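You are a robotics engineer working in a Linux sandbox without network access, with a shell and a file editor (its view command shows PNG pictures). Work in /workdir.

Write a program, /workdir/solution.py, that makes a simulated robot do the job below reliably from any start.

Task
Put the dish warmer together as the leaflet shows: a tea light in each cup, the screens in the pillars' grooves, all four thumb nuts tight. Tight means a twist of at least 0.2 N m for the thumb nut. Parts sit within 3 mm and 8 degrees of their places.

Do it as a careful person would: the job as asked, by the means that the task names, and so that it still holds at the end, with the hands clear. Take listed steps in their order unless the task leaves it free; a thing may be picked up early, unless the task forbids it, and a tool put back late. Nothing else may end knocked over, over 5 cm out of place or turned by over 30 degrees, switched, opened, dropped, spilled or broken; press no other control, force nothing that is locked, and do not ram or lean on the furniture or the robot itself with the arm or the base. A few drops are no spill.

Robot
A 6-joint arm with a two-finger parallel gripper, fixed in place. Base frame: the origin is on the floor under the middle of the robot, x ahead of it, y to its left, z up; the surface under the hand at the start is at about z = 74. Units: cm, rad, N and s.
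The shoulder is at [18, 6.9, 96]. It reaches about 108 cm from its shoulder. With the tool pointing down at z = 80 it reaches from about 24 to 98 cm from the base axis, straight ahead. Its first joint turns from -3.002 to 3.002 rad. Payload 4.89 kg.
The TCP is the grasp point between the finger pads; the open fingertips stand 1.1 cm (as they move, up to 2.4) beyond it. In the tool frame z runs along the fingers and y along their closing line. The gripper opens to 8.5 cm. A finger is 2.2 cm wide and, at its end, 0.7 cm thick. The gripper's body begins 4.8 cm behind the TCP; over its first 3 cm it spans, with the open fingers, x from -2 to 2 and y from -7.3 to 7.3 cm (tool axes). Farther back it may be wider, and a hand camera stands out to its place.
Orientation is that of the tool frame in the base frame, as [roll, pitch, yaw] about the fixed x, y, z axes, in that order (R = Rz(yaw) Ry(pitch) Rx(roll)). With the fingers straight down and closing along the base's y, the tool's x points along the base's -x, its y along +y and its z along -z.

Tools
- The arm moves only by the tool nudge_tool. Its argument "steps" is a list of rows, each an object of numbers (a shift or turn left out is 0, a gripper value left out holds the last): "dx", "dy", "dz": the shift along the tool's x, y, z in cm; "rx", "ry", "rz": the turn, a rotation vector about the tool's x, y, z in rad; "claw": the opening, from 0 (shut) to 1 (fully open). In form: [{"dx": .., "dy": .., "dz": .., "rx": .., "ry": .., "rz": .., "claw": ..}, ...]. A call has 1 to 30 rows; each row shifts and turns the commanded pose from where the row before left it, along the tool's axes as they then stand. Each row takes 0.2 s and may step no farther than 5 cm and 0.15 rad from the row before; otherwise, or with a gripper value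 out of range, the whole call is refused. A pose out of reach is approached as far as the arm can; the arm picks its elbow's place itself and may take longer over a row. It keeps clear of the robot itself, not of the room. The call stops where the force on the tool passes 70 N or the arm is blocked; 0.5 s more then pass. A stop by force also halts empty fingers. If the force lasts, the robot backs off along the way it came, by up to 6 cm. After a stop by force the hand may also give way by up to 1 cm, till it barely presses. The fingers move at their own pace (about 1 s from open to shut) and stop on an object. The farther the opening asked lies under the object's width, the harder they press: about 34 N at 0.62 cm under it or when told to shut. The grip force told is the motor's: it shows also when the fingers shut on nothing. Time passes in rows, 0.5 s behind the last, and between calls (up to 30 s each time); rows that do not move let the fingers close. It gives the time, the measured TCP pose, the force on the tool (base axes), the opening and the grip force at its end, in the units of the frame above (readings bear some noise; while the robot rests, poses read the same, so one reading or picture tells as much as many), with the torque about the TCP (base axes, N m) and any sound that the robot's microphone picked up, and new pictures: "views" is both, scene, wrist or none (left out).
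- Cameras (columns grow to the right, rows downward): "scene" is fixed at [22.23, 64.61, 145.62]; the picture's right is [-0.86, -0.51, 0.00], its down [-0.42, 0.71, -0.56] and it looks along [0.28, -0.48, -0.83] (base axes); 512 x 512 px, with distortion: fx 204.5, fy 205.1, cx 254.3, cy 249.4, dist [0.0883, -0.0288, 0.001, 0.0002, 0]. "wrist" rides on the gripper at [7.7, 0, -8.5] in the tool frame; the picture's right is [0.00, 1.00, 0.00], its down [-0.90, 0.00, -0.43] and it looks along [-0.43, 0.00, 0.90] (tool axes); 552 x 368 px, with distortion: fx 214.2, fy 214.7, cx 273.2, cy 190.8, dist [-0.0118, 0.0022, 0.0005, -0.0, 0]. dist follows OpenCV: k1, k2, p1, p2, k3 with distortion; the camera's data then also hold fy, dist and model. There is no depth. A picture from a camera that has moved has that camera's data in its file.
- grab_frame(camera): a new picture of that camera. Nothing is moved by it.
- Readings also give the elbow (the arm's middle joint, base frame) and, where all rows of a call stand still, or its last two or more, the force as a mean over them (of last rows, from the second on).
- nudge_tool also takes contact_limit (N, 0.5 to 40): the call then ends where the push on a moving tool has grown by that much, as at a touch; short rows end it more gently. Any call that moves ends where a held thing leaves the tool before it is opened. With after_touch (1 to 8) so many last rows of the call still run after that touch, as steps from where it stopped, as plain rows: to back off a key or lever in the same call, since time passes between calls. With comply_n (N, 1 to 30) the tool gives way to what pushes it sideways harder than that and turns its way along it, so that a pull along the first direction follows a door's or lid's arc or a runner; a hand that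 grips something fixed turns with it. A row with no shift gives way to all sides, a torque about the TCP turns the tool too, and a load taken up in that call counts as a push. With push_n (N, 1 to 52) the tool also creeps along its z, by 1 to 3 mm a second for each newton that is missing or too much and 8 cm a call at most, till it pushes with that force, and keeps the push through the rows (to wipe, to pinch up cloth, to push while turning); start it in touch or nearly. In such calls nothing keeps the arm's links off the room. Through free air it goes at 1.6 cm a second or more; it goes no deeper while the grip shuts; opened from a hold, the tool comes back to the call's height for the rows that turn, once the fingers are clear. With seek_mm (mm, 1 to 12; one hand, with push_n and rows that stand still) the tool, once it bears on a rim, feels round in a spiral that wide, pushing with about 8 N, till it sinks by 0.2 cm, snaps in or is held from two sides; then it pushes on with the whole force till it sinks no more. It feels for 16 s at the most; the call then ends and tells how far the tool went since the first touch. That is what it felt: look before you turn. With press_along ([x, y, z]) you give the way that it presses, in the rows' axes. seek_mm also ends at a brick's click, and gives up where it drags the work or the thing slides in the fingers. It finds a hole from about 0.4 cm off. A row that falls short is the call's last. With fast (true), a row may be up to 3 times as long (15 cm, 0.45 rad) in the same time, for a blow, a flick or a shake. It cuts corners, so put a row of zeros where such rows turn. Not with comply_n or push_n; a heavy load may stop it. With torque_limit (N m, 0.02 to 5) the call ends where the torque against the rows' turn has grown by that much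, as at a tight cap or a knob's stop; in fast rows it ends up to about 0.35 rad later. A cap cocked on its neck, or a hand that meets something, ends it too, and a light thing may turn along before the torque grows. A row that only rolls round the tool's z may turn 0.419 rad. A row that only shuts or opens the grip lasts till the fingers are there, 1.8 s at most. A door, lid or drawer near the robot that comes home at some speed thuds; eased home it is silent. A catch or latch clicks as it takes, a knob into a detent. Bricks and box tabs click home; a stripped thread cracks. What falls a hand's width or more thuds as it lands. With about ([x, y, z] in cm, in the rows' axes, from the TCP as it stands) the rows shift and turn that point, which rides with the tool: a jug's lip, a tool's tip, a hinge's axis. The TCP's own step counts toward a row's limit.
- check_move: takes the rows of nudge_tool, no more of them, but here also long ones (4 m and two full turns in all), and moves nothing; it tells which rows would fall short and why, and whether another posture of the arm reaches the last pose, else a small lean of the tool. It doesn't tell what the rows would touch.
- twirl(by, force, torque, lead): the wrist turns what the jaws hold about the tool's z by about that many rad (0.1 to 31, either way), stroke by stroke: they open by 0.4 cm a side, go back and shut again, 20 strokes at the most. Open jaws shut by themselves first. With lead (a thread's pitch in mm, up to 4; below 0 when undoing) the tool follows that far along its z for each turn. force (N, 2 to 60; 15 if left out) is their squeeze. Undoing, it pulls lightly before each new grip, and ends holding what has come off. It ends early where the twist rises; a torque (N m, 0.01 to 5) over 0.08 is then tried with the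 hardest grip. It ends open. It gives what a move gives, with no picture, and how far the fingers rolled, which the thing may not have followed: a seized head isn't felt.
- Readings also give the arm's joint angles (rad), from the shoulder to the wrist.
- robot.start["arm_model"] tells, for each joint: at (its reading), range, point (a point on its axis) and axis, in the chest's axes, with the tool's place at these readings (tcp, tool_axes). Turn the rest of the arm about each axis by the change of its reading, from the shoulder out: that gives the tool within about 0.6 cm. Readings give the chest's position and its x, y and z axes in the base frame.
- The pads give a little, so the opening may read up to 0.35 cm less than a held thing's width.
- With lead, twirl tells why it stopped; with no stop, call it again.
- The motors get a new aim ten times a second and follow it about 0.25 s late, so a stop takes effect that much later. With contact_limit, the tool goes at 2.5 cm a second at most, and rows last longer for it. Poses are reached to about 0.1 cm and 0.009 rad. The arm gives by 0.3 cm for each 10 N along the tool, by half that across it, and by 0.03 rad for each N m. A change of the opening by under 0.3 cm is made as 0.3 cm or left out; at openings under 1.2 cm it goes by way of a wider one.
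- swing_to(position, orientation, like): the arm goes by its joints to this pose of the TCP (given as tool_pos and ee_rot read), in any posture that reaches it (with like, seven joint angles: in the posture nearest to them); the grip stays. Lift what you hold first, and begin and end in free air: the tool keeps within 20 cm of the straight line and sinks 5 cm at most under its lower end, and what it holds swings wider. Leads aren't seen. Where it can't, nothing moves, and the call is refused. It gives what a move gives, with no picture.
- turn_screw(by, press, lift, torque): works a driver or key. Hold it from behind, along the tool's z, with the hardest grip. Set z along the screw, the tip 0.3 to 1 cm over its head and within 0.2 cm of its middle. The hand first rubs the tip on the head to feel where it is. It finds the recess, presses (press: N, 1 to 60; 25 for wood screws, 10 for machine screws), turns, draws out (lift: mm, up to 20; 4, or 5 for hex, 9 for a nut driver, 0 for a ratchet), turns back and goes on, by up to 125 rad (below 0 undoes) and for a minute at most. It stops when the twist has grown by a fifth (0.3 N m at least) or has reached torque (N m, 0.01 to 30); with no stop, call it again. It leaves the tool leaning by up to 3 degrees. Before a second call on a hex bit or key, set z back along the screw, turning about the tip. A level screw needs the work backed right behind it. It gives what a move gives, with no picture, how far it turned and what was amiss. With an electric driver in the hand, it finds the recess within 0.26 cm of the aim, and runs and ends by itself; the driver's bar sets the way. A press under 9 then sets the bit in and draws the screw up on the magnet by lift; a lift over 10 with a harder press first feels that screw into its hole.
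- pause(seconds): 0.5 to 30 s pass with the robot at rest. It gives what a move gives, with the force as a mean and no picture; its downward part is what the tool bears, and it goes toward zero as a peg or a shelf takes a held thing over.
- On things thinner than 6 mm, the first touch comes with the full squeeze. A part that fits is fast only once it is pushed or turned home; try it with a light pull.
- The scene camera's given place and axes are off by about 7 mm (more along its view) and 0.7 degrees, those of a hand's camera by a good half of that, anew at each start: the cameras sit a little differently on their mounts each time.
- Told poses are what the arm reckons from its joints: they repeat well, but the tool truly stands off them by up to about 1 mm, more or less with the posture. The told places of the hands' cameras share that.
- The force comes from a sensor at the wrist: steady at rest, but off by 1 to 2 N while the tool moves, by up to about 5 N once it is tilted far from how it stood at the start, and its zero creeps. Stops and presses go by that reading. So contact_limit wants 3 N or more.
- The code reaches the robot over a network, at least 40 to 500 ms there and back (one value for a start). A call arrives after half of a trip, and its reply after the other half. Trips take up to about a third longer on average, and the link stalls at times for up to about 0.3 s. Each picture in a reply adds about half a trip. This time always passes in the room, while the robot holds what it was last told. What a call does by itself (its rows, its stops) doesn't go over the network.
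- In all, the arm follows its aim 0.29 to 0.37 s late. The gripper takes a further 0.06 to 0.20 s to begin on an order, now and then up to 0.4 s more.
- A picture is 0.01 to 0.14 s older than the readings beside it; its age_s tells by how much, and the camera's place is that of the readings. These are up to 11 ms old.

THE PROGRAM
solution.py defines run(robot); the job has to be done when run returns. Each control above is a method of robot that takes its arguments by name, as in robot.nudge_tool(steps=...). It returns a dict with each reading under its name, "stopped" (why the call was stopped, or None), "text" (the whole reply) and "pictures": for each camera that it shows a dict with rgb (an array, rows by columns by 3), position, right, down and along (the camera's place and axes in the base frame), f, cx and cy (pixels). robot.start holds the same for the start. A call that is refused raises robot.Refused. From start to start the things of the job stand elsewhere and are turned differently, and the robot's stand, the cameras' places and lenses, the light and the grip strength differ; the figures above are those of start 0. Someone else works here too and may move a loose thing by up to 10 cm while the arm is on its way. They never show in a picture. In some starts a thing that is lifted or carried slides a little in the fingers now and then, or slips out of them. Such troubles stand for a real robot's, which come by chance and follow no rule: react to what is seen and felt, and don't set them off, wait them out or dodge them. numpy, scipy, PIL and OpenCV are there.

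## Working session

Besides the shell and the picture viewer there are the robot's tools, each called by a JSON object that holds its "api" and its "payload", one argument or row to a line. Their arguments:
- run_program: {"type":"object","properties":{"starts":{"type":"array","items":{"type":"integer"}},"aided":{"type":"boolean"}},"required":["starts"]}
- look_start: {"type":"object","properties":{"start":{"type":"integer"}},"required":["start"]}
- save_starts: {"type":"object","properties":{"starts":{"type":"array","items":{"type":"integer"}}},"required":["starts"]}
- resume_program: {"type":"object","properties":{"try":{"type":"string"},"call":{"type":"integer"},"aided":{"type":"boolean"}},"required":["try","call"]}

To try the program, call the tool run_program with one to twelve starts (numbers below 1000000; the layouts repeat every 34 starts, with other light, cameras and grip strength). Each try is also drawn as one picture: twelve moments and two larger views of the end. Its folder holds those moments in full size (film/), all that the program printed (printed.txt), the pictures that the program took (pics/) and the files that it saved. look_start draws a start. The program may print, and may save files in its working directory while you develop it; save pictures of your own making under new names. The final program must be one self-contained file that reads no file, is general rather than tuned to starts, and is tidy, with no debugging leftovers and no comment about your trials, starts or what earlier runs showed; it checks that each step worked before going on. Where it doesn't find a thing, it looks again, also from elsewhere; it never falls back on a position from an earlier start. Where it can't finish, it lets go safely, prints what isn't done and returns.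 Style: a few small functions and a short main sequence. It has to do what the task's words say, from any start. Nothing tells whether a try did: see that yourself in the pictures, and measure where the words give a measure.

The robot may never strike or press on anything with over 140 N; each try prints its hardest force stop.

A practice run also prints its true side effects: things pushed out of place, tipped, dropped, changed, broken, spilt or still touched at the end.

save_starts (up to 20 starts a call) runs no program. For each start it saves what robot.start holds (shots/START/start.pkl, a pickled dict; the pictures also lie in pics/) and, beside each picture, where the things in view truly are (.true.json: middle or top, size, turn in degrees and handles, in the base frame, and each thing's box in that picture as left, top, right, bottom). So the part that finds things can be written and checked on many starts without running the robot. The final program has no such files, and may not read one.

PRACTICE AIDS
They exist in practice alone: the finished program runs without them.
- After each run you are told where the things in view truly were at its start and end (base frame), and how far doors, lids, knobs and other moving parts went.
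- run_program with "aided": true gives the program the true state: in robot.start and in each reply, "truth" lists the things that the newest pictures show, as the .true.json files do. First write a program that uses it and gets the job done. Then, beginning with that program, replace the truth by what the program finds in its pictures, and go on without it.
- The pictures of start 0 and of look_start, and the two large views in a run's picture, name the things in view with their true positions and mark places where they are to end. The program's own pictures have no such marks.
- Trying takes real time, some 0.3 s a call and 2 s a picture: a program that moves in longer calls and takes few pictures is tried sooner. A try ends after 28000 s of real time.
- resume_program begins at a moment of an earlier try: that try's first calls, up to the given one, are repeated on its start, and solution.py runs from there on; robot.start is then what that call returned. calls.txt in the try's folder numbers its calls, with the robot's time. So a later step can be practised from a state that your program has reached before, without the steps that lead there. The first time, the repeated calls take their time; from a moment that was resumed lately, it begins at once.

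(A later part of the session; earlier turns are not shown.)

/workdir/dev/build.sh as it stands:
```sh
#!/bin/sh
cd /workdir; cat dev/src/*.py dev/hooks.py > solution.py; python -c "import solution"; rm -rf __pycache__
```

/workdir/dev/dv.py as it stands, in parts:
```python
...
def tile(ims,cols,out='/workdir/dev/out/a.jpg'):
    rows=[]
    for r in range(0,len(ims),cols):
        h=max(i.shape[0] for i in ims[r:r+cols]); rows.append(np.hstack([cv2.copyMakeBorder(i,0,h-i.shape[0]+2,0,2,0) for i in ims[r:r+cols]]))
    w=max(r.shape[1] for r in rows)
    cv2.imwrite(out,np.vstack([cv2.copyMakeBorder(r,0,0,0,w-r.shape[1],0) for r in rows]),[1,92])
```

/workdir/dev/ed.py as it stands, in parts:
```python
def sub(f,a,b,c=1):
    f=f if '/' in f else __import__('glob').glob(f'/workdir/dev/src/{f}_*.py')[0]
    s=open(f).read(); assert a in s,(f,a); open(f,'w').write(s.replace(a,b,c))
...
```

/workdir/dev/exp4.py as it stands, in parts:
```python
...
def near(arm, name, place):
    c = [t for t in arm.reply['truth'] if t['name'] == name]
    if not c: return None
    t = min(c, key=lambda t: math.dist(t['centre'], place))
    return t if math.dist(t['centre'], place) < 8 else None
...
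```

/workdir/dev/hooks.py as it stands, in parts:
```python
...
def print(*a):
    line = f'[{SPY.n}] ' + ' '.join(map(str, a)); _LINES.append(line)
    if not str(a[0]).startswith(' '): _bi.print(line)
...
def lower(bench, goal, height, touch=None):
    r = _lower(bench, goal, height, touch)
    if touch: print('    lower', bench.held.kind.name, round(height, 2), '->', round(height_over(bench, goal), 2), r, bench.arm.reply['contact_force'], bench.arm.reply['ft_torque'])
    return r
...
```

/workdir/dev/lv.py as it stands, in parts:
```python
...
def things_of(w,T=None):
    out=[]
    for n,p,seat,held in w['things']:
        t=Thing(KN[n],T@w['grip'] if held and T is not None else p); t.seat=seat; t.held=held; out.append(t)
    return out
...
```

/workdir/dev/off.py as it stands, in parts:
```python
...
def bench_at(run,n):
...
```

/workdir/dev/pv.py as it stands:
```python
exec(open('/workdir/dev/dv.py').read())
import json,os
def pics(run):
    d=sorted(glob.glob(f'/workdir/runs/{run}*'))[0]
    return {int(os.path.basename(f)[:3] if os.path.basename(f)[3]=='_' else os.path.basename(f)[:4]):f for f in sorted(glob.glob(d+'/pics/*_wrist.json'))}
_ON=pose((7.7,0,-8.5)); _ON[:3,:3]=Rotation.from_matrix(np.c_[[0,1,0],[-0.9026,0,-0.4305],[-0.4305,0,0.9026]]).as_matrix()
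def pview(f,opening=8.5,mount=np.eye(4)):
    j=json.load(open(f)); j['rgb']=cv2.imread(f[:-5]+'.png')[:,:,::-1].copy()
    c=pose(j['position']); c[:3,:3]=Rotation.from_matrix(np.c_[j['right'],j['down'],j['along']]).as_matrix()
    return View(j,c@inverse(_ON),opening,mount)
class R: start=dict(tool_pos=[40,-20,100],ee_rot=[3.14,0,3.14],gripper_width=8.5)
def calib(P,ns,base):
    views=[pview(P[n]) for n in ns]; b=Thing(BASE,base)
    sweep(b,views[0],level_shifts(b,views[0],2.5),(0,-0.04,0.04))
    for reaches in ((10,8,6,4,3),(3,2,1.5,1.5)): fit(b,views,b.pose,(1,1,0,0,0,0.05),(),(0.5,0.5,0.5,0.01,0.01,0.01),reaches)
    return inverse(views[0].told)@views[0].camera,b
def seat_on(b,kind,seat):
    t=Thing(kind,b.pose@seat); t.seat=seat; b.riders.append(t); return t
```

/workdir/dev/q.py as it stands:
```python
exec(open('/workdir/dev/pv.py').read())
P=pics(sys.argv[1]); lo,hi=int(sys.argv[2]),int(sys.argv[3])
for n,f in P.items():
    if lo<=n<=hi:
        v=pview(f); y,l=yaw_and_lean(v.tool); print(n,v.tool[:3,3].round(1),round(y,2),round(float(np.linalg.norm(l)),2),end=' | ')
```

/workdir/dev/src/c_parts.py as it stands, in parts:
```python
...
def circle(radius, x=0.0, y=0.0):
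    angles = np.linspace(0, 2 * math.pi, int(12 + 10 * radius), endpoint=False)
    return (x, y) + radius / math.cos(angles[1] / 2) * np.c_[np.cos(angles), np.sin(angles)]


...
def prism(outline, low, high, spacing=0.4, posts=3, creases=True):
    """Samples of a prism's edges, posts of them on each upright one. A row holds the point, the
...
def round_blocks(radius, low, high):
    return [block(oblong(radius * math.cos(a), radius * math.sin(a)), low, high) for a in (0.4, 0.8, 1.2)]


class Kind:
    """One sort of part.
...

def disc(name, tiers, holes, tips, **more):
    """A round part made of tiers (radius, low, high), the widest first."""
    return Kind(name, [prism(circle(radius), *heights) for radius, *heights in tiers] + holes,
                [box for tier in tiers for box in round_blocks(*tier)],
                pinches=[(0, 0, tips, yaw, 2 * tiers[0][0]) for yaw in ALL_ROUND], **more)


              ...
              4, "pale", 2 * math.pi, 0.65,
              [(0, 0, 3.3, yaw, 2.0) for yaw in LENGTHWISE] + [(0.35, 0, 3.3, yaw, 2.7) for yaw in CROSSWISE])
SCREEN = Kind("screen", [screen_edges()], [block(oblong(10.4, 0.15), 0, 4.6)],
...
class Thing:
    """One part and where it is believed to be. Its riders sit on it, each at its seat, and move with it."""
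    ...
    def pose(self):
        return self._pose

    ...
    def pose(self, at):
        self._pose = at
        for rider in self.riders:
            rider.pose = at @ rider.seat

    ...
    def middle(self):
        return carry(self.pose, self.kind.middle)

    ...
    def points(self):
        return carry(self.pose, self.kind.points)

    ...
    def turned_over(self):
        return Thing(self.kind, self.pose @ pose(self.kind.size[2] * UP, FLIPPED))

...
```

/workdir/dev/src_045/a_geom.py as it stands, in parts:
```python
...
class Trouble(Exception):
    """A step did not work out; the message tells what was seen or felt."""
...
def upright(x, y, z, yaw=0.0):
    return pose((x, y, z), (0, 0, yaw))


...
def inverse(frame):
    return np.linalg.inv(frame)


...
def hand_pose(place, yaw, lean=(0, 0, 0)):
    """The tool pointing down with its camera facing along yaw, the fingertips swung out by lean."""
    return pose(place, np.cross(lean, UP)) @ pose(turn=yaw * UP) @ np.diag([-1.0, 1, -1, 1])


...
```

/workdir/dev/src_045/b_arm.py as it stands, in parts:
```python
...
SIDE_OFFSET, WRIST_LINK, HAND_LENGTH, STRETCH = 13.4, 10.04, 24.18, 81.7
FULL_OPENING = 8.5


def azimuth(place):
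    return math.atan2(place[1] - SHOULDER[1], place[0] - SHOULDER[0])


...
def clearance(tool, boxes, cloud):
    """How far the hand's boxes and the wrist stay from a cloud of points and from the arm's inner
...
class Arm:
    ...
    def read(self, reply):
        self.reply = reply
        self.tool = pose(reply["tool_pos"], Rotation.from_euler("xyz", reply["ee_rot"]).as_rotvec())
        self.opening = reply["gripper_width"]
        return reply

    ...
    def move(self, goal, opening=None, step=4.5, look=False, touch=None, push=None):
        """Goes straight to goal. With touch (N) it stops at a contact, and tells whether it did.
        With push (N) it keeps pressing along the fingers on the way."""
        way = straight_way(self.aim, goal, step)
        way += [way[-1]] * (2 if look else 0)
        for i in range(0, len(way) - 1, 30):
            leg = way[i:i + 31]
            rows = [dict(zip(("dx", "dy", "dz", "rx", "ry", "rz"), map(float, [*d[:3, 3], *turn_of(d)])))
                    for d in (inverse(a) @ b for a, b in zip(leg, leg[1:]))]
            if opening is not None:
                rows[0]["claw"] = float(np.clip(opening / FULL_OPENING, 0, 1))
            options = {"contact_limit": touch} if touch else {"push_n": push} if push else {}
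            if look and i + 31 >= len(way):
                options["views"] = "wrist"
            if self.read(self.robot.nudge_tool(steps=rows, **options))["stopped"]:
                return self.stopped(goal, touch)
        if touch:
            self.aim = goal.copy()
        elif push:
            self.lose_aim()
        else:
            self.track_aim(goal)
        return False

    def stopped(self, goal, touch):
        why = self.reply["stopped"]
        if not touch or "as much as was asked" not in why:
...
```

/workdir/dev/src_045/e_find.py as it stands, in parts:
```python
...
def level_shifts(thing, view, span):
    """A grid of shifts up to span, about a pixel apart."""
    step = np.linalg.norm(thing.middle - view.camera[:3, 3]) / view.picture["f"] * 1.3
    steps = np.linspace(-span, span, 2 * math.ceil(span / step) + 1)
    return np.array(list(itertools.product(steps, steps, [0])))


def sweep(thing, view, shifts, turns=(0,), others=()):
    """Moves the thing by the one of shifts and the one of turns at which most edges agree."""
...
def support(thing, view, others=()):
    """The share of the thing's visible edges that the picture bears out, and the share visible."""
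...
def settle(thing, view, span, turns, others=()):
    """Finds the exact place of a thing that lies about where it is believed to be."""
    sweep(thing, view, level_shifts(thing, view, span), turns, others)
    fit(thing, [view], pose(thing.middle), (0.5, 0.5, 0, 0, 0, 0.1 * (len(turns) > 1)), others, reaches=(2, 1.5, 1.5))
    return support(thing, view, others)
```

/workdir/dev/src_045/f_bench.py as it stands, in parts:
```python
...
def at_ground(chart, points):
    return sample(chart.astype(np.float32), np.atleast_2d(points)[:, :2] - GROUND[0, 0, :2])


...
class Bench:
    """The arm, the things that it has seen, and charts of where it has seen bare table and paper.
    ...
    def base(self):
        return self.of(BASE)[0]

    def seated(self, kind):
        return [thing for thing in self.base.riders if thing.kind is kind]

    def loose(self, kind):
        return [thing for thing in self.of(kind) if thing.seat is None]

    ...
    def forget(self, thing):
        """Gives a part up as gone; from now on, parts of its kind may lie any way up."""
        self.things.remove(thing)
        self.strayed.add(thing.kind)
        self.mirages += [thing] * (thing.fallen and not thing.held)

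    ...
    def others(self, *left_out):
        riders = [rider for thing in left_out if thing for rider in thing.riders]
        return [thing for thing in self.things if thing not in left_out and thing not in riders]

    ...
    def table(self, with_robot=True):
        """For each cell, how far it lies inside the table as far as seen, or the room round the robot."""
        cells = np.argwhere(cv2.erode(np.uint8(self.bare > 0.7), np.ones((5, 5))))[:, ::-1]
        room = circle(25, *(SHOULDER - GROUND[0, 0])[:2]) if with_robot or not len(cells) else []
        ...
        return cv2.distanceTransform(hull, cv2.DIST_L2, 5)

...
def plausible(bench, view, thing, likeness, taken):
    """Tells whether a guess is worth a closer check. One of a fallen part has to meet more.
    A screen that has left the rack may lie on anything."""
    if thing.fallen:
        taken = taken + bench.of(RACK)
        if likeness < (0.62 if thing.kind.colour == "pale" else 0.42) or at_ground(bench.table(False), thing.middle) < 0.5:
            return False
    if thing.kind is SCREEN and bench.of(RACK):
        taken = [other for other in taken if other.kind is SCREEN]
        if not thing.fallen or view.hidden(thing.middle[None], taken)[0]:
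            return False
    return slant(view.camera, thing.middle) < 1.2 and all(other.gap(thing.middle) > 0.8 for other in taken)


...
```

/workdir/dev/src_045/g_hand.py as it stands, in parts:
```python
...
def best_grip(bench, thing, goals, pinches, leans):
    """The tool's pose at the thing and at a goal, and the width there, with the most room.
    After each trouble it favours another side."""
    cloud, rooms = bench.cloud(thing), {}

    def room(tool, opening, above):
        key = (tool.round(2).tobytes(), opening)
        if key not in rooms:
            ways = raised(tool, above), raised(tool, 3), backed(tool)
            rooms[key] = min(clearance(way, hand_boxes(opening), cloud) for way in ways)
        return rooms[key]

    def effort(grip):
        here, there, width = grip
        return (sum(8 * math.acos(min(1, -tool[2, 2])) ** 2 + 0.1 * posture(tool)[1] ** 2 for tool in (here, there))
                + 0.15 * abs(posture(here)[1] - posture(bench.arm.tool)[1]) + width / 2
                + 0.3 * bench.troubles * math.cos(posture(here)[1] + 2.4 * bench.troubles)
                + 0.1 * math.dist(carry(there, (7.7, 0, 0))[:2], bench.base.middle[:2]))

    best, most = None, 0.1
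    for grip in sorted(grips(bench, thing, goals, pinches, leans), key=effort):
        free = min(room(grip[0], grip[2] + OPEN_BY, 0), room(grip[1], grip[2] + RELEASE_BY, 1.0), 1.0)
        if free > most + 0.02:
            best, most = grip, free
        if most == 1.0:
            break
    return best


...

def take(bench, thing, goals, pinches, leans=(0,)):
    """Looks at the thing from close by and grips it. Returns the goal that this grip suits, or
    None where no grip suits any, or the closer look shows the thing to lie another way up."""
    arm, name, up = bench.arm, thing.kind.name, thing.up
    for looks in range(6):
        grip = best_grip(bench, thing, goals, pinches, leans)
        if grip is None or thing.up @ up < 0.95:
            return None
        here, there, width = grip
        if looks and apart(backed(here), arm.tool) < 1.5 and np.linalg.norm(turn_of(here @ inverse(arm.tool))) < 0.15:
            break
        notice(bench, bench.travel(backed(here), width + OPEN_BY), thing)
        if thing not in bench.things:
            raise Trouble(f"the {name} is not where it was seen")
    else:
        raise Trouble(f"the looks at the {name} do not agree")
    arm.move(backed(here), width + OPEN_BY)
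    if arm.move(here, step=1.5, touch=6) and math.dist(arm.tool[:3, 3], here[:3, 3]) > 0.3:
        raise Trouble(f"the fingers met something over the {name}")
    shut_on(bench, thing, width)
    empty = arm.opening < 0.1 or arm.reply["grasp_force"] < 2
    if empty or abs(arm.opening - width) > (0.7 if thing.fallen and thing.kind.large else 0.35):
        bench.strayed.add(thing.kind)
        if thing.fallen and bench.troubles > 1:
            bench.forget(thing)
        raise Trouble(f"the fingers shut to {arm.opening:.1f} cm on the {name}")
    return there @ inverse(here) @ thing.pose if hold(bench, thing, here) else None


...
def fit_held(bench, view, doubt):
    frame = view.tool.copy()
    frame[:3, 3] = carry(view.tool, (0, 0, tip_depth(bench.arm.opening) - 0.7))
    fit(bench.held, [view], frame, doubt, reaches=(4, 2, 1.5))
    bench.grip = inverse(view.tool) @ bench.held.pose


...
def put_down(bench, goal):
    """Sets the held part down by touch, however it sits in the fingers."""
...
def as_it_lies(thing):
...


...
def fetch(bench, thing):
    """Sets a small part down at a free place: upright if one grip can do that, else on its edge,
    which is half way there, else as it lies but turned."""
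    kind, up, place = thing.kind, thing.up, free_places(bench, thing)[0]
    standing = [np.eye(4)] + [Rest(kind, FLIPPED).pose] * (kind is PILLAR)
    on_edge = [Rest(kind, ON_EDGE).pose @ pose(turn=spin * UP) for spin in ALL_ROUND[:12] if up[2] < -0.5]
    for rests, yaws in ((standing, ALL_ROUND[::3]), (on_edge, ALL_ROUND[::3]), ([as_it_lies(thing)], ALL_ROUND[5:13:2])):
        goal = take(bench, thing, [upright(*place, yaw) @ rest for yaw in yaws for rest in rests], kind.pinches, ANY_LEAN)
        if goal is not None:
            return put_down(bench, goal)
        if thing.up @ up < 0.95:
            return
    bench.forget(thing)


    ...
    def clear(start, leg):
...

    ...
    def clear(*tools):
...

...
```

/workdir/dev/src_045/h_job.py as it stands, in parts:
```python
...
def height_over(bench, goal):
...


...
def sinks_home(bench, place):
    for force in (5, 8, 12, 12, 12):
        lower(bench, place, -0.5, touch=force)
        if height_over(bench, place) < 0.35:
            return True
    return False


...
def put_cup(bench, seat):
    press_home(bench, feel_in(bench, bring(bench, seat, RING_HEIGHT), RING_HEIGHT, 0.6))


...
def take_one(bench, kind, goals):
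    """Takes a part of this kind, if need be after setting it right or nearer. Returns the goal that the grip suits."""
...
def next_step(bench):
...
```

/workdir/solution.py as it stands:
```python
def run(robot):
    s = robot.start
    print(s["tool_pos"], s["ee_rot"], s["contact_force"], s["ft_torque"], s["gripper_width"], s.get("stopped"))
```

{"api": "resume_program", "payload": {
  "try": "046_start76",
  "call": 66
}}

```text
start 76: the program ran to its end; ended at 190 s after 0 calls; force stops 0; side effects: dw cup2 is still touched; picture: runs/051_start76/film.png
truly, at the start (base frame, cm): warmer base middle [59.4, -19.5, 78.5], turned 158.0 degrees; candle cup middle [52.6, -47.4, 74.7], turned -132.0 degrees; tea light middle [75.0, -32.1, 74.9], turned -161.0 degrees; candle cup middle [37.8, -62.0, 74.7], turned 139.0 degrees; tea light middle [27.4, -36.5, 74.9], turned 174.0 degrees; candle cup middle [64.4, -54.9, 74.7], turned -176.0 degrees; tea light middle [31.6, -55.0, 74.9], turned 169.0 degrees; grooved pillar middle [67.2, -68.2, 77.1], turned -63.0 degrees; grooved pillar middle [75.9, -42.9, 77.1], turned 69.0 degrees; grooved pillar middle [41.1, -37.8, 77.1], turned -29.0 degrees; grooved pillar middle [47.1, -62.7, 77.1], turned 43.0 degrees; wind screen middle [83.4, -14.1, 76.9], turned -45.0 degrees; wind screen middle [79.9, -17.6, 76.9], turned -45.0 degrees; top grate middle [98.2, -2.6, 75.1], turned -52.0 degrees; thumb nut middle [60.8, -47.1, 74.7], turned 158.0 degrees; thumb nut middle [47.5, -51.9, 74.7], turned -92.0 degrees
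truly, at the end (base frame, cm): warmer base middle [59.4, -19.5, 78.5], turned 158.0 degrees; candle cup middle [65.6, -22.1, 76.0], turned -139.0 degrees; tea light middle [75.0, -32.1, 74.9], turned -161.0 degrees; candle cup middle [59.3, -19.5, 76.0], turned -138.0 degrees; tea light middle [27.4, -36.5, 74.9], turned 174.0 degrees; candle cup middle [53.0, -17.1, 76.0], turned -8.0 degrees; tea light middle [31.6, -55.0, 74.9], turned 169.0 degrees; grooved pillar middle [67.2, -68.2, 77.1], turned -63.0 degrees; grooved pillar middle [75.9, -42.9, 77.1], turned 69.0 degrees; grooved pillar middle [41.1, -37.8, 77.1], turned -29.0 degrees; grooved pillar middle [47.1, -62.7, 77.1], turned 43.0 degrees; wind screen middle [83.4, -14.1, 76.9], turned -45.0 degrees; wind screen middle [79.9, -17.6, 76.9], turned -45.0 degrees; top grate middle [98.2, -2.6, 75.1], turned -52.0 degrees; thumb nut middle [60.8, -47.1, 74.7], turned 158.0 degrees; thumb nut middle [47.5, -51.9, 74.7], turned -92.0 degrees
[53.08, -17.05, 77.95] [-3.14, -0.002, -0.383] [-0.3, -0.2, 3.4] [0.05, 0.02, 0.02] 4.76 None
```

{"api": "resume_program", "payload": {
  "try": "046_start76",
  "call": 67
}}

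```text
start 76: the program ran to its end; ended at 192 s after 0 calls; force stops 1, the hardest at 70 N; side effects: dw base is still touched; dw cup2 is still touched; picture: runs/052_start76/film.png
truly, at the start (base frame, cm): warmer base middle [59.4, -19.5, 78.5], turned 158.0 degrees; candle cup middle [52.6, -47.4, 74.7], turned -132.0 degrees; tea light middle [75.0, -32.1, 74.9], turned -161.0 degrees; candle cup middle [37.8, -62.0, 74.7], turned 139.0 degrees; tea light middle [27.4, -36.5, 74.9], turned 174.0 degrees; candle cup middle [64.4, -54.9, 74.7], turned -176.0 degrees; tea light middle [31.6, -55.0, 74.9], turned 169.0 degrees; grooved pillar middle [67.2, -68.2, 77.1], turned -63.0 degrees; grooved pillar middle [75.9, -42.9, 77.1], turned 69.0 degrees; grooved pillar middle [41.1, -37.8, 77.1], turned -29.0 degrees; grooved pillar middle [47.1, -62.7, 77.1], turned 43.0 degrees; wind screen middle [83.4, -14.1, 76.9], turned -45.0 degrees; wind screen middle [79.9, -17.6, 76.9], turned -45.0 degrees; top grate middle [98.2, -2.6, 75.1], turned -52.0 degrees; thumb nut middle [60.8, -47.1, 74.7], turned 158.0 degrees; thumb nut middle [47.5, -51.9, 74.7], turned -92.0 degrees
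truly, at the end (base frame, cm): warmer base middle [59.3, -19.5, 78.5], turned 158.0 degrees; candle cup middle [65.6, -22.1, 76.0], turned -139.0 degrees; tea light middle [75.0, -32.1, 74.9], turned -161.0 degrees; candle cup middle [59.3, -19.5, 76.0], turned -138.0 degrees; tea light middle [27.4, -36.5, 74.9], turned 174.0 degrees; candle cup middle [53.0, -17.0, 76.0], turned -8.0 degrees; tea light middle [31.6, -55.0, 74.9], turned 169.0 degrees; grooved pillar middle [67.2, -68.2, 77.1], turned -63.0 degrees; grooved pillar middle [75.9, -42.9, 77.1], turned 69.0 degrees; grooved pillar middle [41.1, -37.8, 77.1], turned -29.0 degrees; grooved pillar middle [47.1, -62.7, 77.1], turned 43.0 degrees; wind screen middle [83.4, -14.1, 76.9], turned -45.0 degrees; wind screen middle [79.9, -17.6, 76.9], turned -45.0 degrees; top grate middle [98.2, -2.6, 75.1], turned -52.0 degrees; thumb nut middle [60.8, -47.1, 74.7], turned 158.0 degrees; thumb nut middle [47.5, -51.9, 74.7], turned -92.0 degrees
[53.03, -17.03, 78.07] [-3.14, -0.002, -0.383] [-0.9, 0.1, -0.6] [-0.05, -0.13, 0.01] 4.72 stopped in row 1: the force on the tool passed its limit at 70 N (the readings are from after the stop); the commanded pose is now the measured one
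```

```bash
cd /workdir && cat dev/src/*.py > solution.py; python3 dev/q.py 046_start77 215 430 | sed 's/ 0.0 |/|/g; s/ 0.01 |/|/g'
```

```text
215 [ 68.  -48.7  91.3] -2.36| 222 [ 67.9 -48.7  87.9] -2.36| 223 [ 69.2 -50.2  88. ] -1.05| 225 [ 85.6 -23.2  87.3] -0.79| 228 [ 85.6 -23.2  80.2] -0.78| 232 [ 74.4 -34.6  94.6] 0.78| 233 [ 74.7 -42.   89.5] 0.78| 237 [ 73.6 -40.7  87.9] 0.78| 245 [ 73.5 -40.8  87.8] 0.78| 252 [ 73.6 -40.7  87.8] 0.77| 266 [ 73.5 -40.8  87.7] 0.77 0.02 | 280 [ 73.6 -40.8  87.7] 0.77 0.02 | 287 [ 73.6 -40.9  87.7] 0.78 0.02 | 295 [ 73.5 -40.8  87.6] 0.77 0.03 | 302 [ 73.4 -40.7  87.6] 0.78 0.03 | 310 [ 73.5 -40.7  87.5] 0.78 0.02 | 317 [ 73.5 -40.8  87.5] 0.77 0.03 | 324 [ 73.6 -40.8  87.4] 0.79 0.03 | 332 [ 73.4 -40.8  87.4] 0.78 0.04 | 335 [ 85.8 -23.2  85.8] -0.78 0.04 | 340 [ 86.  -23.3  87.3] -0.78 0.04 | 341 [ 88.2 -25.4  94. ] -0.78| 342 [ 74.9 -38.2 101. ] -0.5| 343 [ 79.1 -25.9  90. ] -0.34| 345 [ 86.8 -33.9  90.1] -0.4| 346 [ 62.8 -42.5  90. ] -0.64| 347 [ 70.7 -50.2  90. ] -0.66| 349 [ 85.8 -23.4  87.3] -0.78| 352 [ 85.7 -23.4  80.3] -0.78| 355 [ 74.4 -34.6  94.6] 0.77| 356 [ 74.8 -42.   89.5] 0.77| 365 [ 73.6 -40.7  87.9] 0.78| 372 [ 73.6 -40.7  87.8] 0.78| 381 [ 73.6 -40.8  87.8] 0.77| 392 [ 74.8 -41.9  87.8] 0.77 0.02 | 393 [ 77.8 -41.6  94. ] -0.53| 395 [ 89.2 -19.7  87.3] -0.78| 398 [ 89.2 -19.7  80.2] -0.79| 401 [ 74.3 -34.6  94.6] 0.78| 402 [ 66.9 -34.3  89.4] 0.78| 417 [ 68.1 -35.6  87.8] 0.78| 423 [ 66.9 -34.3  87.8] 0.78| 424 [ 67.2 -31.   94. ] 2.09| 425 [ 79.  -25.9  90. ] -0.34| 426 [ 86.8 -33.9  90. ] -0.39| 428 [ 62.8 -42.5  90. ] -0.65| 429 [ 70.6 -50.3  90.1] -0.66| 
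```

```bash
cd /workdir && cat > dev/q2.py <<'EOF'
exec(open('/workdir/dev/pv.py').read())
P=pics('046_start77'); ims=[]
for n in (237,245,266,295,332,365,381,417):
    im=cv2.imread(P[n][:-5]+'.png')[:,180:380]; im=cv2.resize(im,None,fx=1.9,fy=1.9,interpolation=cv2.INTER_CUBIC); cv2.putText(im,str(n),(3,14),0,.5,(0,0,255),1); ims.append(im)
tile(ims,4)
EOF
python3 dev/q2.py; grep -h "lower screen\|  screen" runs/045_start7[0-2]/lines.txt | cut -c1-120 | head -50
```

```text
[204]     screen [-0.09 -0.1   0.  ] [ 0.    -0.     0.003] [0.92 0.49] at [-2.09 -0.1   5.62]
[213]     lower screen -2.2 -> -0.03 True [0.7, 0.3, 1.5] [-0.06, 0.1, 0.02]
[214]     screen [ 0.03  0.04 -0.  ] [ 0.  0. -0.] [0.85 0.54] at [-2.06 -0.06  5.59]
[217]     lower screen 5.5 -> 5.48 False [0.1, 0.3, 0.0] [-0.05, 0.01, 0.0]
[218]     lower screen -0.5 -> -0.0 True [0.6, 0.1, 1.4] [-0.05, 0.09, 0.0]
[226]     screen [ 0.03 -0.09 -0.  ] [-0.     0.     0.001] [0.9  0.49] at [-1.97 -0.09  5.59]
[233]     lower screen -2.2 -> -0.0 True [0.3, 0.5, 1.4] [-0.08, 0.07, 0.02]
[234]     screen [-0.01  0.03 -0.  ] [0.    0.    0.002] [0.88 0.49] at [-1.98 -0.06  5.59]
[239]     lower screen 5.5 -> 5.46 False [-0.1, -0.5, 0.1] [-0.03, -0.05, -0.01]
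[240]     lower screen -0.5 -> -0.02 True [0.0, 0.2, 0.6] [-0.07, -0.02, 0.01]
[246]     screen [-0.07 -0.03  0.  ] [-0.    -0.    -0.001] [0.87 0.44] at [-2.07 -0.03  5.6 ]
[267]     lower screen -2.2 -> 0.08 True [-0.3, 0.5, 0.9] [-0.12, 0.0, 0.0]
[268]     screen [ 0.09 -0.02 -0.  ] [ 0.     0.    -0.001] [0.75 0.44] at [-1.98 -0.05  5.68]
[271]     lower screen 5.5 -> 5.56 False [-0.9, -0.6, 1.7] [0.12, -0.21, 0.02]
[274]     lower screen -2.2 -> -0.08 True [-0.1, 0.2, 1.3] [0.0, -0.08, -0.01]
[275]     screen [-0.07  0.   -0.  ] [0.    0.    0.001] [0.83 0.45] at [-2.05 -0.05  5.6 ]
[278]     lower screen 5.5 -> 5.48 False [0.2, 0.4, -0.8] [-0.1, 0.03, 0.02]
[279]     lower screen -0.5 -> 0.03 True [-0.6, 0.2, 0.3] [-0.07, -0.1, 0.01]
[287]     screen [ 0.01 -0.03  0.  ] [ 0.     0.    -0.001] [0.86 0.44] at [-1.99 -0.03  5.6 ]
[294]     lower screen -2.2 -> 0.01 True [-0.2, -0.8, 0.6] [0.07, -0.03, 0.02]
[295]     screen [ 0.07  0.01 -0.  ] [-0.     0.    -0.001] [0.82 0.44] at [-1.92 -0.02  5.61]
[298]     lower screen 5.5 -> 5.53 False [-0.8, -0.1, -0.2] [-0.04, -0.1, 0.0]
[299]     lower screen -0.5 -> -0.03 True [-0.3, 0.5, 0.5] [-0.13, -0.02, 0.01]
[219]     screen [ 0.07 -0.04  0.  ] [ 0.  0. -0.] [0.85 0.44] at [-1.93 -0.04  5.62]
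[226]     lower screen -2.2 -> 0.0 True [0.1, 0.2, -0.2] [-0.05, 0.01, 0.04]
[227]     screen [ 0.03  0.03 -0.  ] [ 0.    -0.     0.004] [0.86 0.44] at [-1.9  -0.01  5.62]
[242]     lower screen 5.5 -> 5.62 False [-0.7, 0.1, 0.9] [0.06, -0.14, 0.04]
[245]     lower screen -2.2 -> -0.04 True [0.1, 0.7, 0.1] [-0.12, -0.04, 0.04]
[246]     screen [-0.05  0.02  0.  ] [-0.    -0.    -0.001] [0.85 0.42] at [-1.95  0.01  5.58]
[249]     lower screen 5.5 -> 5.6 False [-0.4, 0.2, 0.7] [0.1, -0.07, 0.07]
[252]     lower screen -2.2 -> -0.04 True [-0.1, 0.2, 0.5] [-0.03, -0.07, 0.05]
[253]     screen [ 0.01 -0.02  0.  ] [-0.    -0.     0.001] [0.85 0.45] at [-1.94 -0.01  5.54]
[256]     lower screen 5.5 -> 5.61 False [-0.5, 0.1, 0.8] [0.04, -0.12, 0.05]
[259]     lower screen -2.2 -> -0.06 True [0.0, 0.8, 0.6] [-0.09, 0.02, 0.04]
[260]     screen [-0.07  0.   -0.  ] [ 0.  0. -0.] [0.89 0.45] at [-2.01 -0.01  5.49]
[263]     lower screen 5.5 -> 5.46 False [-0.2, 0.9, -0.6] [-0.16, -0.02, 0.04]
[264]     lower screen -0.5 -> -0.02 True [-0.3, 0.9, 0.3] [-0.09, -0.01, 0.06]
[272]     screen [ 0.05 -0.01  0.  ] [-0.     0.     0.001] [0.79 0.43] at [-1.95 -0.01  5.59]
[281]     lower screen -2.2 -> -0.0 True [-0.5, 0.5, 0.4] [-0.08, -0.07, 0.03]
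[282]     screen [-0.03  0.02 -0.  ] [ 0.    -0.     0.002] [0.81 0.42] at [-1.98  0.01  5.59]
[285]     lower screen 5.5 -> 5.43 False [-0.2, 0.5, -0.9] [-0.08, -0.01, 0.03]
[286]     lower screen -0.5 -> -0.03 True [-0.1, 0.2, 0.8] [-0.06, -0.02, 0.02]
```

View /workdir/dev/out/a.jpg

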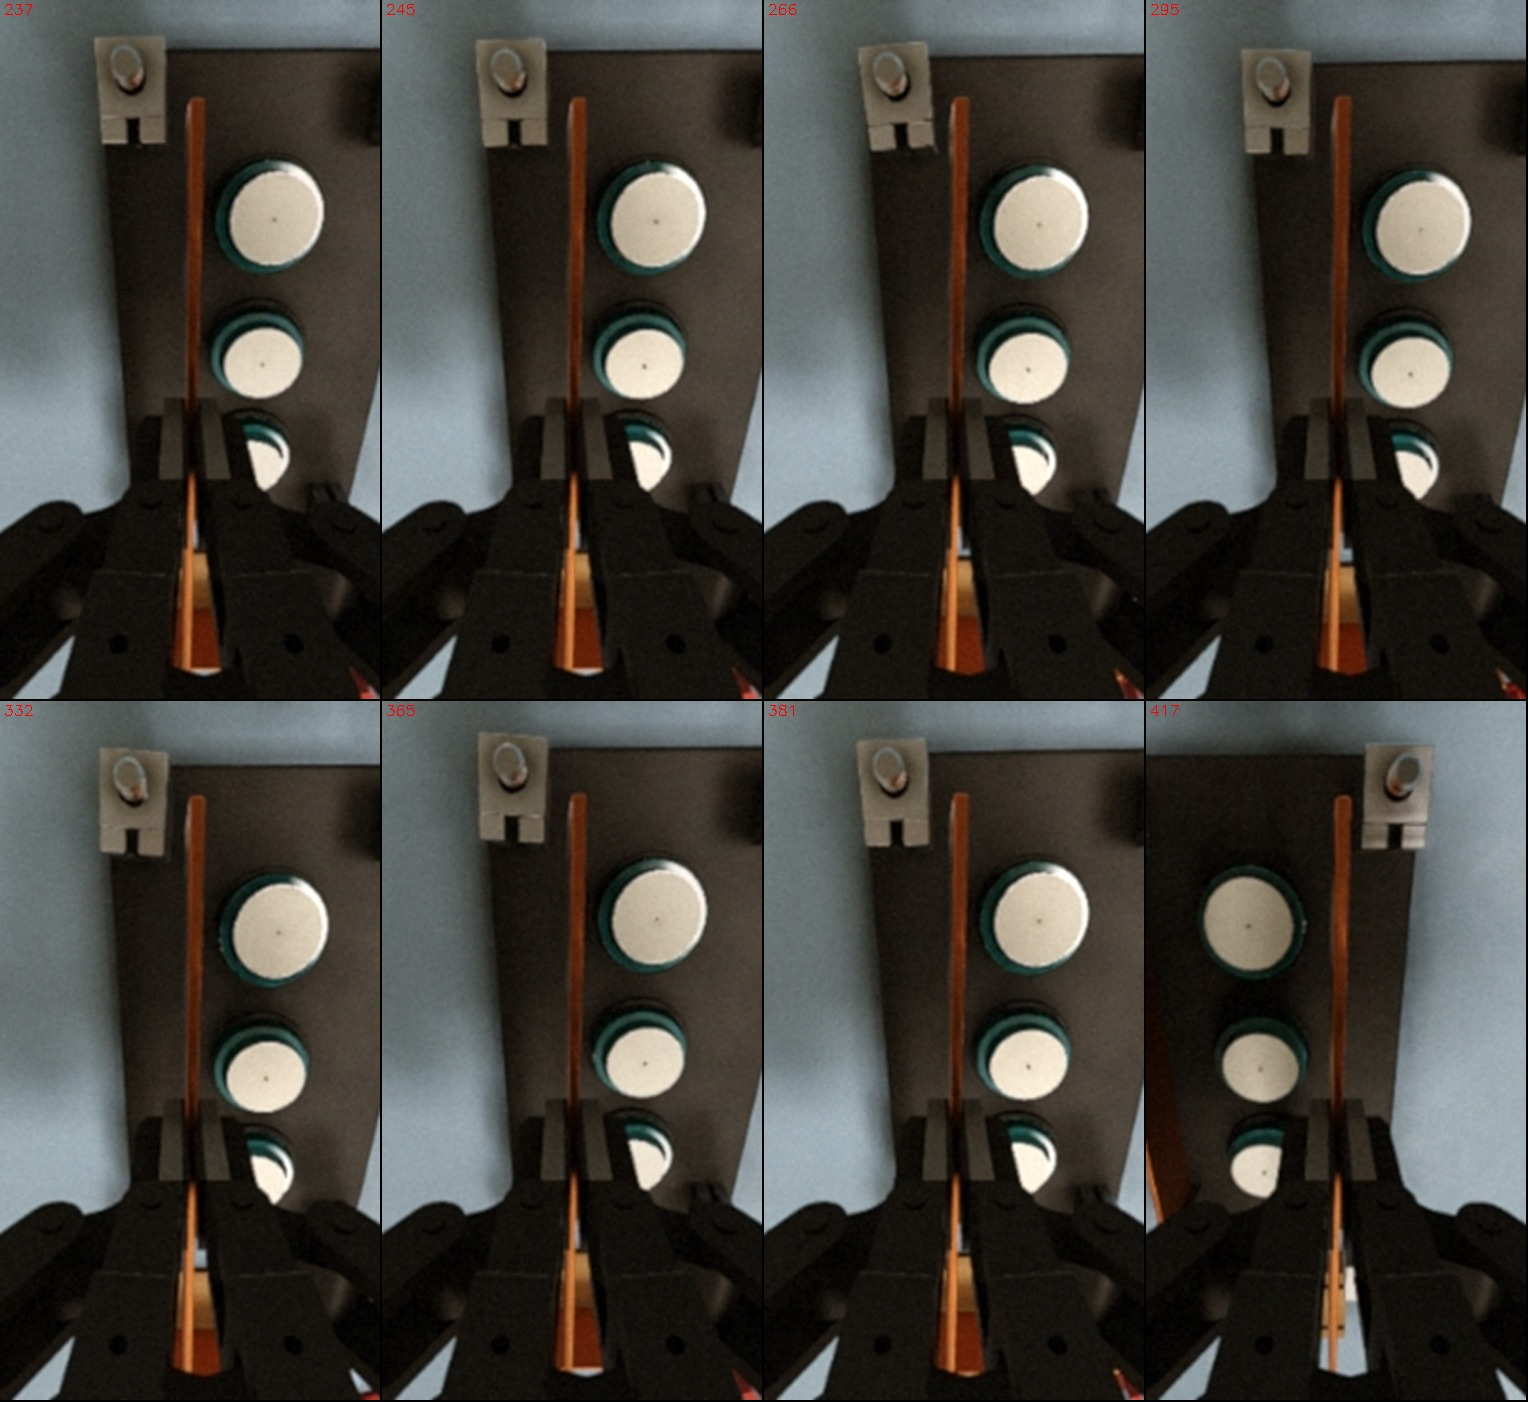

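```bash
cd /workdir && cp -r dev/src dev/src_046 && cat dev/off.py dev/ed.py && cat > dev/k36.py <<'EOF'
exec(open('/workdir/dev/ed.py').read())
# grate: one bar off
sub('e','''    sweep(thing, view, level_shifts(thing, view, span), turns, others)
    fit(thing, [view], pose(thing.middle), (0.5, 0.5, 0, 0, 0, 0.1 * (len(turns) > 1)), others, reaches=(2, 1.5, 1.5))
    return support(thing, view, others)''','''    options = [thing]
    if thing.kind is GRATE:
        options += [Thing(GRATE, thing.pose @ pose((bars * (BARS[1] - BARS[0]), 0, 0))) for bars in (-1, 1)]
    for option in options:
        sweep(option, view, level_shifts(option, view, span), turns, others)
        fit(option, [view], pose(option.middle), (0.5, 0.5, 0, 0, 0, 0.1 * (len(turns) > 1)), others, reaches=(2, 1.5, 1.5))
    if len(options) > 1:
        thing.pose = max(options, key=lambda option: support(option, view, others)[0] + 0.08 * (option is thing)).pose
    return support(thing, view, others)''')
sub('e','''    """Finds the exact place of a thing that lies about where it is believed to be."""''','''    """Finds the exact place of a thing that lies about where it is believed to be.
    The grate looks much the same one bar along, so it is tried there too."""''')
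# sight line
sub('b','''FULL_OPENING = 8.5
''','''FULL_OPENING = 8.5
SIGHT_LINE = np.linspace((6, 0, -6), (2.3, 0, -1), 4)[:, None] + np.outer((-1, 1), (1.2, 1.5, 1))
''')
sub('g','''        free = min(room(grip[0], grip[2] + OPEN_BY, 0), room(grip[1], grip[2] + RELEASE_BY, 1.0), 1.0)
''','''        free = min(room(grip[0], grip[2] + OPEN_BY, 0), room(grip[1], grip[2] + RELEASE_BY, 1.0),
                   0.3 + clearance(grip[0], SIGHT_LINE, cloud), 1.0)
''')
sub('g','''and the width there, with the most room.
    After each trouble''','''and the width there, with the most room
    for the hand and for the camera's sight. After each trouble''')
sub('g','fit(bench.held, [view], frame, doubt, reaches=(4, 2, 1.5))','fit(bench.held, [view], frame, doubt, bench.others(bench.held), reaches=(4, 2, 1.5))')
# end-on grips
sub('c','''def disc(name, tiers, holes, tips, **more):
    """A round part made of tiers (radius, low, high), the widest first."""
    return Kind(name, [prism(circle(radius), *heights) for radius, *heights in tiers] + holes,
                [box for tier in tiers for box in round_blocks(*tier)],
                pinches=[(0, 0, tips, yaw, 2 * tiers[0][0]) for yaw in ALL_ROUND], **more)
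''','''def by_its_ends(height):
    """The pinches of a part that lies on its side by its top and its foot."""
    return [(0, height / 2, -0.5, yaw, height, math.pi / 2) for yaw in LENGTHWISE]


def disc(name, tiers, holes, tips, handles=(), **more):
    """A round part made of tiers (radius, low, high), the widest and highest first."""
    return Kind(name, [prism(circle(radius), *heights) for radius, *heights in tiers] + holes,
                [box for tier in tiers for box in round_blocks(*tier)],
                pinches=[(0, 0, tips, yaw, 2 * tiers[0][0]) for yaw in ALL_ROUND],
                handles=[*handles, *by_its_ends(tiers[0][2])], **more)
''')
sub('c','''[(0.35, 0, 3.3, yaw, 2.7) for yaw in CROSSWISE])''','''[(0.35, 0, 3.3, yaw, 2.7) for yaw in CROSSWISE],
              by_its_ends(PILLAR_HEIGHT))''')
sub('g','''    for rests, yaws in ((standing, ALL_ROUND[::3]), (on_edge, ALL_ROUND[::3]), ([as_it_lies(thing)], ALL_ROUND[5:13:2])):
        goal = take(bench, thing, [upright(*place, yaw) @ rest for yaw in yaws for rest in rests], kind.pinches, ANY_LEAN)
        if goal is not None:
            return put_down(bench, goal)
''','''    for rests, yaws, handles in ((standing, ALL_ROUND[::3], ()), (on_edge, ALL_ROUND[::3], ()),
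                                 ([as_it_lies(thing)], ALL_ROUND[5:13:2], kind.handles)):
        goals = [upright(*place, yaw) @ rest for yaw in yaws for rest in rests]
        goal = take(bench, thing, goals, [*kind.pinches, *handles], ANY_LEAN)
        if goal is not None:
            put_down(bench, goal)
            if kind is PILLAR and thing.up[2] < -0.5:
                thing.pose = thing.turned_over().pose
            return
''')
sub('g','''which is half way there, else as it lies but turned."""''','''which is half way there, else as it lies but turned. A pillar is alike at both ends."""''')
# doubt a thing after repeated misses
sub('g','''    if arm.move(here, step=1.5, touch=6) and math.dist(arm.tool[:3, 3], here[:3, 3]) > 0.3:
        raise Trouble(f"the fingers met something over the {name}")
''','''    if arm.move(here, step=1.5, touch=6) and math.dist(arm.tool[:3, 3], here[:3, 3]) > 0.3:
        missed(bench, thing, f"the fingers met something over the {name}")
''')
sub('g','''        bench.strayed.add(thing.kind)
        if thing.fallen and bench.troubles > 1:
            bench.forget(thing)
        raise Trouble(f"the fingers shut to {arm.opening:.1f} cm on the {name}")
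''','''        missed(bench, thing, f"the fingers shut to {arm.opening:.1f} cm on the {name}")
''')
sub('g','''def take(bench, thing, goals''','''def missed(bench, thing, how):
    """A part that the fingers miss may lie another way up. One missed again and again is sought anew."""
    bench.strayed.add(thing.kind)
    if bench.troubles > 1 and thing.kind is not BASE:
        bench.forget(thing)
    raise Trouble(how)


def take(bench, thing, goals''')
# no press on what is home
sub('h','''        lower(bench, place, -0.5, touch=force)
''','''        if height_over(bench, place) > 0.1:
            lower(bench, place, -0.5, touch=force)
''')
sub('h','RING_HEIGHT), RING_HEIGHT, 0.6))','RING_HEIGHT), RING_HEIGHT, RING_HEIGHT))')
# phantoms on the leaflet
sub('f','''            return False
    if thing.kind is SCREEN and bench.of(RACK):''','''            return False
    if any(leaflet.gap(thing.middle) == 0 for leaflet in bench.of(LEAFLET)):
        return False
    if thing.kind is SCREEN and bench.of(RACK):''')
EOF
python3 dev/k36.py && sh dev/build.sh
```

```text
# offline bench at a logged moment
exec(open('/workdir/dev/lv.py').read().split("if __name__")[0])
class FakeRobot:
    Refused=RuntimeError
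def bench_at(run,n):
    d=sorted(glob.glob(f'/workdir/runs/{run}*'))[0]; L=pickle.load(open(d+'/log.pkl','rb')); S=pickle.load(open(d+'/state.pkl','rb'))
    r=FakeRobot(); r.start=[e for e in L if e['n']<=n and 'tool_pos' in e][-1]; b=Bench(r)
    w=next((e['world'] for e in L if e['n']>n and 'world' in e),S)
    b.things=things_of(w,b.arm.tool); b.mount=w['mount']; b.grip=w['grip']; b.held=next((t for t in b.things if t.held),None)
    b.seen,b.bare,b.white=S['seen'],S['bare'],S['white']; b.strayed={KN[k] for k in w.get('strayed',[])}
    b.base.riders=[t for t in b.things if t.seat is not None]; b.L=L
    return b
def sub(f,a,b,c=1):
    f=f if '/' in f else __import__('glob').glob(f'/workdir/dev/src/{f}_*.py')[0]
    s=open(f).read(); assert a in s,(f,a); open(f,'w').write(s.replace(a,b,c))
def between(f,a,b,new):
    f=f if '/' in f else __import__('glob').glob(f'/workdir/dev/src/{f}_*.py')[0]
    s=open(f).read(); i=s.index(a); j=s.index(b,i) if b else len(s); open(f,'w').write(s[:i]+new+s[j:])
```

```bash
cd /workdir && python3 - <<'EOF'
exec(open('/workdir/dev/ed.py').read())
sub('f','''        if likeness < (0.62 if thing.kind.colour == "pale" else 0.42) or at_ground(bench.table(False), thing.middle) < 0.5:
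            return False
    if any(leaflet.gap(thing.middle) == 0 for leaflet in bench.of(LEAFLET)):
        return False
''','''        if (likeness < (0.62 if thing.kind.colour == "pale" else 0.42) or at_ground(bench.table(False), thing.middle) < 0.5
                or any(leaflet.gap(thing.middle) == 0 for leaflet in bench.of(LEAFLET))):
            return False
''')
EOF
cat > dev/t_mock.py <<'EOF'
# planning only: a small part lies anywhere near other things; can take_one get it?
exec(open('/workdir/dev/off.py').read())
import collections,copy
seed,N=int(sys.argv[1]),int(sys.argv[2]); rng=np.random.default_rng(seed); LOG=[]
def _move(self,goal,opening=None,step=4.5,look=False,touch=None,push=None):
    self.aim=goal.copy(); self.tool=goal.copy()
    if opening is not None: self.opening=opening
    return False
Arm.move=_move
def _fing(self,opening,look=False): self.opening=opening
Arm.fingers=_fing
def _view(self):
    if self.held: self.held.pose=self.arm.tool@self.grip
Bench.view=_view
def notice(*a): pass
def survey(b): return iter(())
def shut_on(bench,thing,width): bench.arm.opening=width; bench.arm.reply=dict(bench.arm.reply,grasp_force=30); LOG.append(round(width,1))
def hold(bench,thing,aim):
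    bench.held,bench.grip,thing.held=thing,inverse(aim)@thing.pose,True; thing.home=thing.pose; return True
_shove=shove
def shove(b,t): _shove(b,t); LOG.append('shove')
runs=sorted(glob.glob('/workdir/runs/04[45]_start*')); res=collections.Counter(); cache={}
for i in range(N):
    run=runs[rng.integers(len(runs))].split('/')[-1]; kind=[CUP,TEA,PILLAR,PILLAR,NUT,NUT][rng.integers(6)]
    if run not in cache:
        b=bench_at(run,40); cache[run]=(b,[(e['n'],e['world']) for e in b.L if 'world' in e and e['stack'][-1:]==['take']]); b.L=None
    b0,ws=cache[run]; opts=[]
    for n,w in ws:
        b=copy.copy(b0); b.arm=copy.copy(b0.arm); b.things=things_of(w,None); b.held=None; b.mirages=[]; b.strayed=set()
        if any(t.held for t in b.things) or not b.of(BASE): continue
        b.base.riders=[t for t in b.things if t.seat is not None]; b.calibrated=True
        st=next_step(b)
        if st and st[0] is install and st[1] is kind and len(b.loose(kind))+len(b.seated(kind))==kind.count: opts.append((b,st))
    if not opts: continue
    b,st=opts[rng.integers(len(opts))]; seat=st[2]
    b.arm.aim=b.arm.tool=hand_pose((*b.base.middle[:2],101),azimuth(b.base.middle)); b.arm.opening=8.5
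    t=b.loose(kind)[0]; b.things=[o for o in b.things if o is t or o.kind is not kind or o.seat is not None]
    others=b.others(t); inside=b.table(False)
    for _ in range(2000):
        rest=RESTS[kind][rng.integers(len(RESTS[kind]))]; near=others[rng.integers(len(others))]
        if near.seat is not None: near=b.base
        p=near.points[rng.integers(len(near.points))]; spin=pose(turn=rng.uniform(0,6.3)*UP) if kind is not PILLAR else np.eye(4)
        t.pose=t.home=upright(*(p[:2]+rng.normal(0,2.5,2)),TABLE,rng.uniform(0,6.3))@rest.pose@spin
        g=min(o.gap(t.points).min() for o in others if o.seat is None and o.kind is not SCREEN or o.kind is SCREEN)
        if 0<g<float(sys.argv[3]) and at_ground(inside,t.middle)>2 and all(t.gap(o.points[o.points[:,2]<TABLE+3]).min(initial=1)>0 for o in others): break
    start=t.pose.copy(); closest=min(others,key=lambda o:o.gap(t.points).min()+0.01*(o.seat is not None)); LOG.clear(); t0=time.time()
    sts=[seat@pose(turn=turn*UP) for turn in np.arange(0,6.2,kind.period or math.pi/12)]
    try: take_one(b,kind,[b.base.pose@s for s in sts]); r='ok'
    except Trouble as e: r=str(e)
    res[r=='ok',len(LOG)]+=1
    if r!='ok' or 'shove' in LOG or len(LOG)>4: print(i,run,kind.name,'up',start[2,:3].round(1),'by',closest.kind.name,round(g,2),'r',round(math.dist(start[:2,3],SHOULDER[:2])),LOG,r,round(time.time()-t0),flush=True)
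print(sorted(res.items()))
EOF
(OMP_NUM_THREADS=1 timeout 550 python3 dev/t_mock.py 1 70 0.6 > dev/out/m1.txt 2>&1 &) ; OMP_NUM_THREADS=1 timeout 550 python3 dev/t_mock.py 2 70 2.5 > dev/out/m2.txt 2>&1; sleep 10; cat dev/out/m1.txt dev/out/m2.txt
```

```text
3 044_start64 cup up [-0.4  0.9  0. ] by pillar 0.49 r 76 [1.5] there is no clear way for the hand 2
6 045_start67 thumb nut up [0. 0. 1.] by base 0.21 r 83 [] there is no clear way for the hand 4
8 044_start61 pillar up [0. 1. 0.] by base 0.31 r 85 [] no pillar was found 0
23 045_start96 pillar up [0. 0. 1.] by screen 0.44 r 75 [] no pillar was found 1
25 044_start58 thumb nut up [0. 1. 0.] by grate 0.01 r 82 [] no thumb nut was found 1
29 045_start67 thumb nut up [-1.   0.2  0. ] by base 0.16 r 82 [] there is no clear way for the hand 2
35 045_start67 thumb nut up [-0. -0. -1.] by base 0.32 r 84 [] there is no clear way for the hand 4
37 044_start59 thumb nut up [ 0.4 -0.9  0. ] by base 0.56 r 56 [] no thumb nut was found 1
43 045_start67 thumb nut up [-0. -0. -1.] by base 0.37 r 58 [2.6, 2.6, 1.5, 2.6, 2.6] ok 6
45 045_start69 thumb nut up [ 1.  -0.3  0. ] by base 0.31 r 60 [] no thumb nut was found 1
57 044_start64 pillar up [1. 0. 0.] by screen 0.54 r 96 [] no pillar was found 0
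66 044_start65 pillar up [0. 1. 0.] by rack 0.06 r 69 [] no pillar was found 1
67 045_start69 thumb nut up [-0.3 -1.   0. ] by base 0.16 r 72 [] no thumb nut was found 1
[((False, 0), 11), ((False, 1), 1), ((True, 1), 10), ((True, 2), 22), ((True, 3), 19), ((True, 4), 3), ((True, 5), 1)]
11 044_start62 tea light up [1.  0.3 0. ] by pillar 0.92 r 74 [] no tea light was found 1
12 045_start96 tea light up [-0.2  1.   0. ] by pillar 0.91 r 75 [] no tea light was found 1
23 045_start69 thumb nut up [0. 0. 1.] by base 0.51 r 67 [] no thumb nut was found 7
28 044_start61 thumb nut up [ 0. -0. -1.] by grate 0.68 r 86 [] no thumb nut was found 2
31 045_start68 pillar up [1. 0. 0.] by rack 0.96 r 62 [] no pillar was found 0
35 044_start61 tea light up [ 0.1 -1.   0. ] by pillar 0.83 r 76 [3.8] there is no clear way for the hand 2
36 045_start72 thumb nut up [0. 0. 1.] by base 0.91 r 90 [] no thumb nut was found 5
37 044_start64 tea light up [ 1.  -0.3  0. ] by thumb nut 1.8 r 67 [] no tea light was found 1
39 045_start74 thumb nut up [0. 0. 1.] by base 0.8 r 85 [] there is no clear way for the hand 4
41 044_start59 cup up [0.2 1.  0. ] by thumb nut 0.03 r 60 [1.5, 1.5, 1.5, 4.7, 4.7] ok 2
42 045_start72 thumb nut up [ 0. -0. -1.] by base 1.3 r 81 [2.6, 1.5, 1.5, 2.6, 2.6] ok 1
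56 044_start58 tea light up [-0.7  0.7  0. ] by grate 0.62 r 103 [] no tea light was found 0
[((False, 0), 9), ((False, 1), 1), ((True, 1), 17), ((True, 2), 20), ((True, 3), 16), ((True, 4), 2), ((True, 5), 2)]
```

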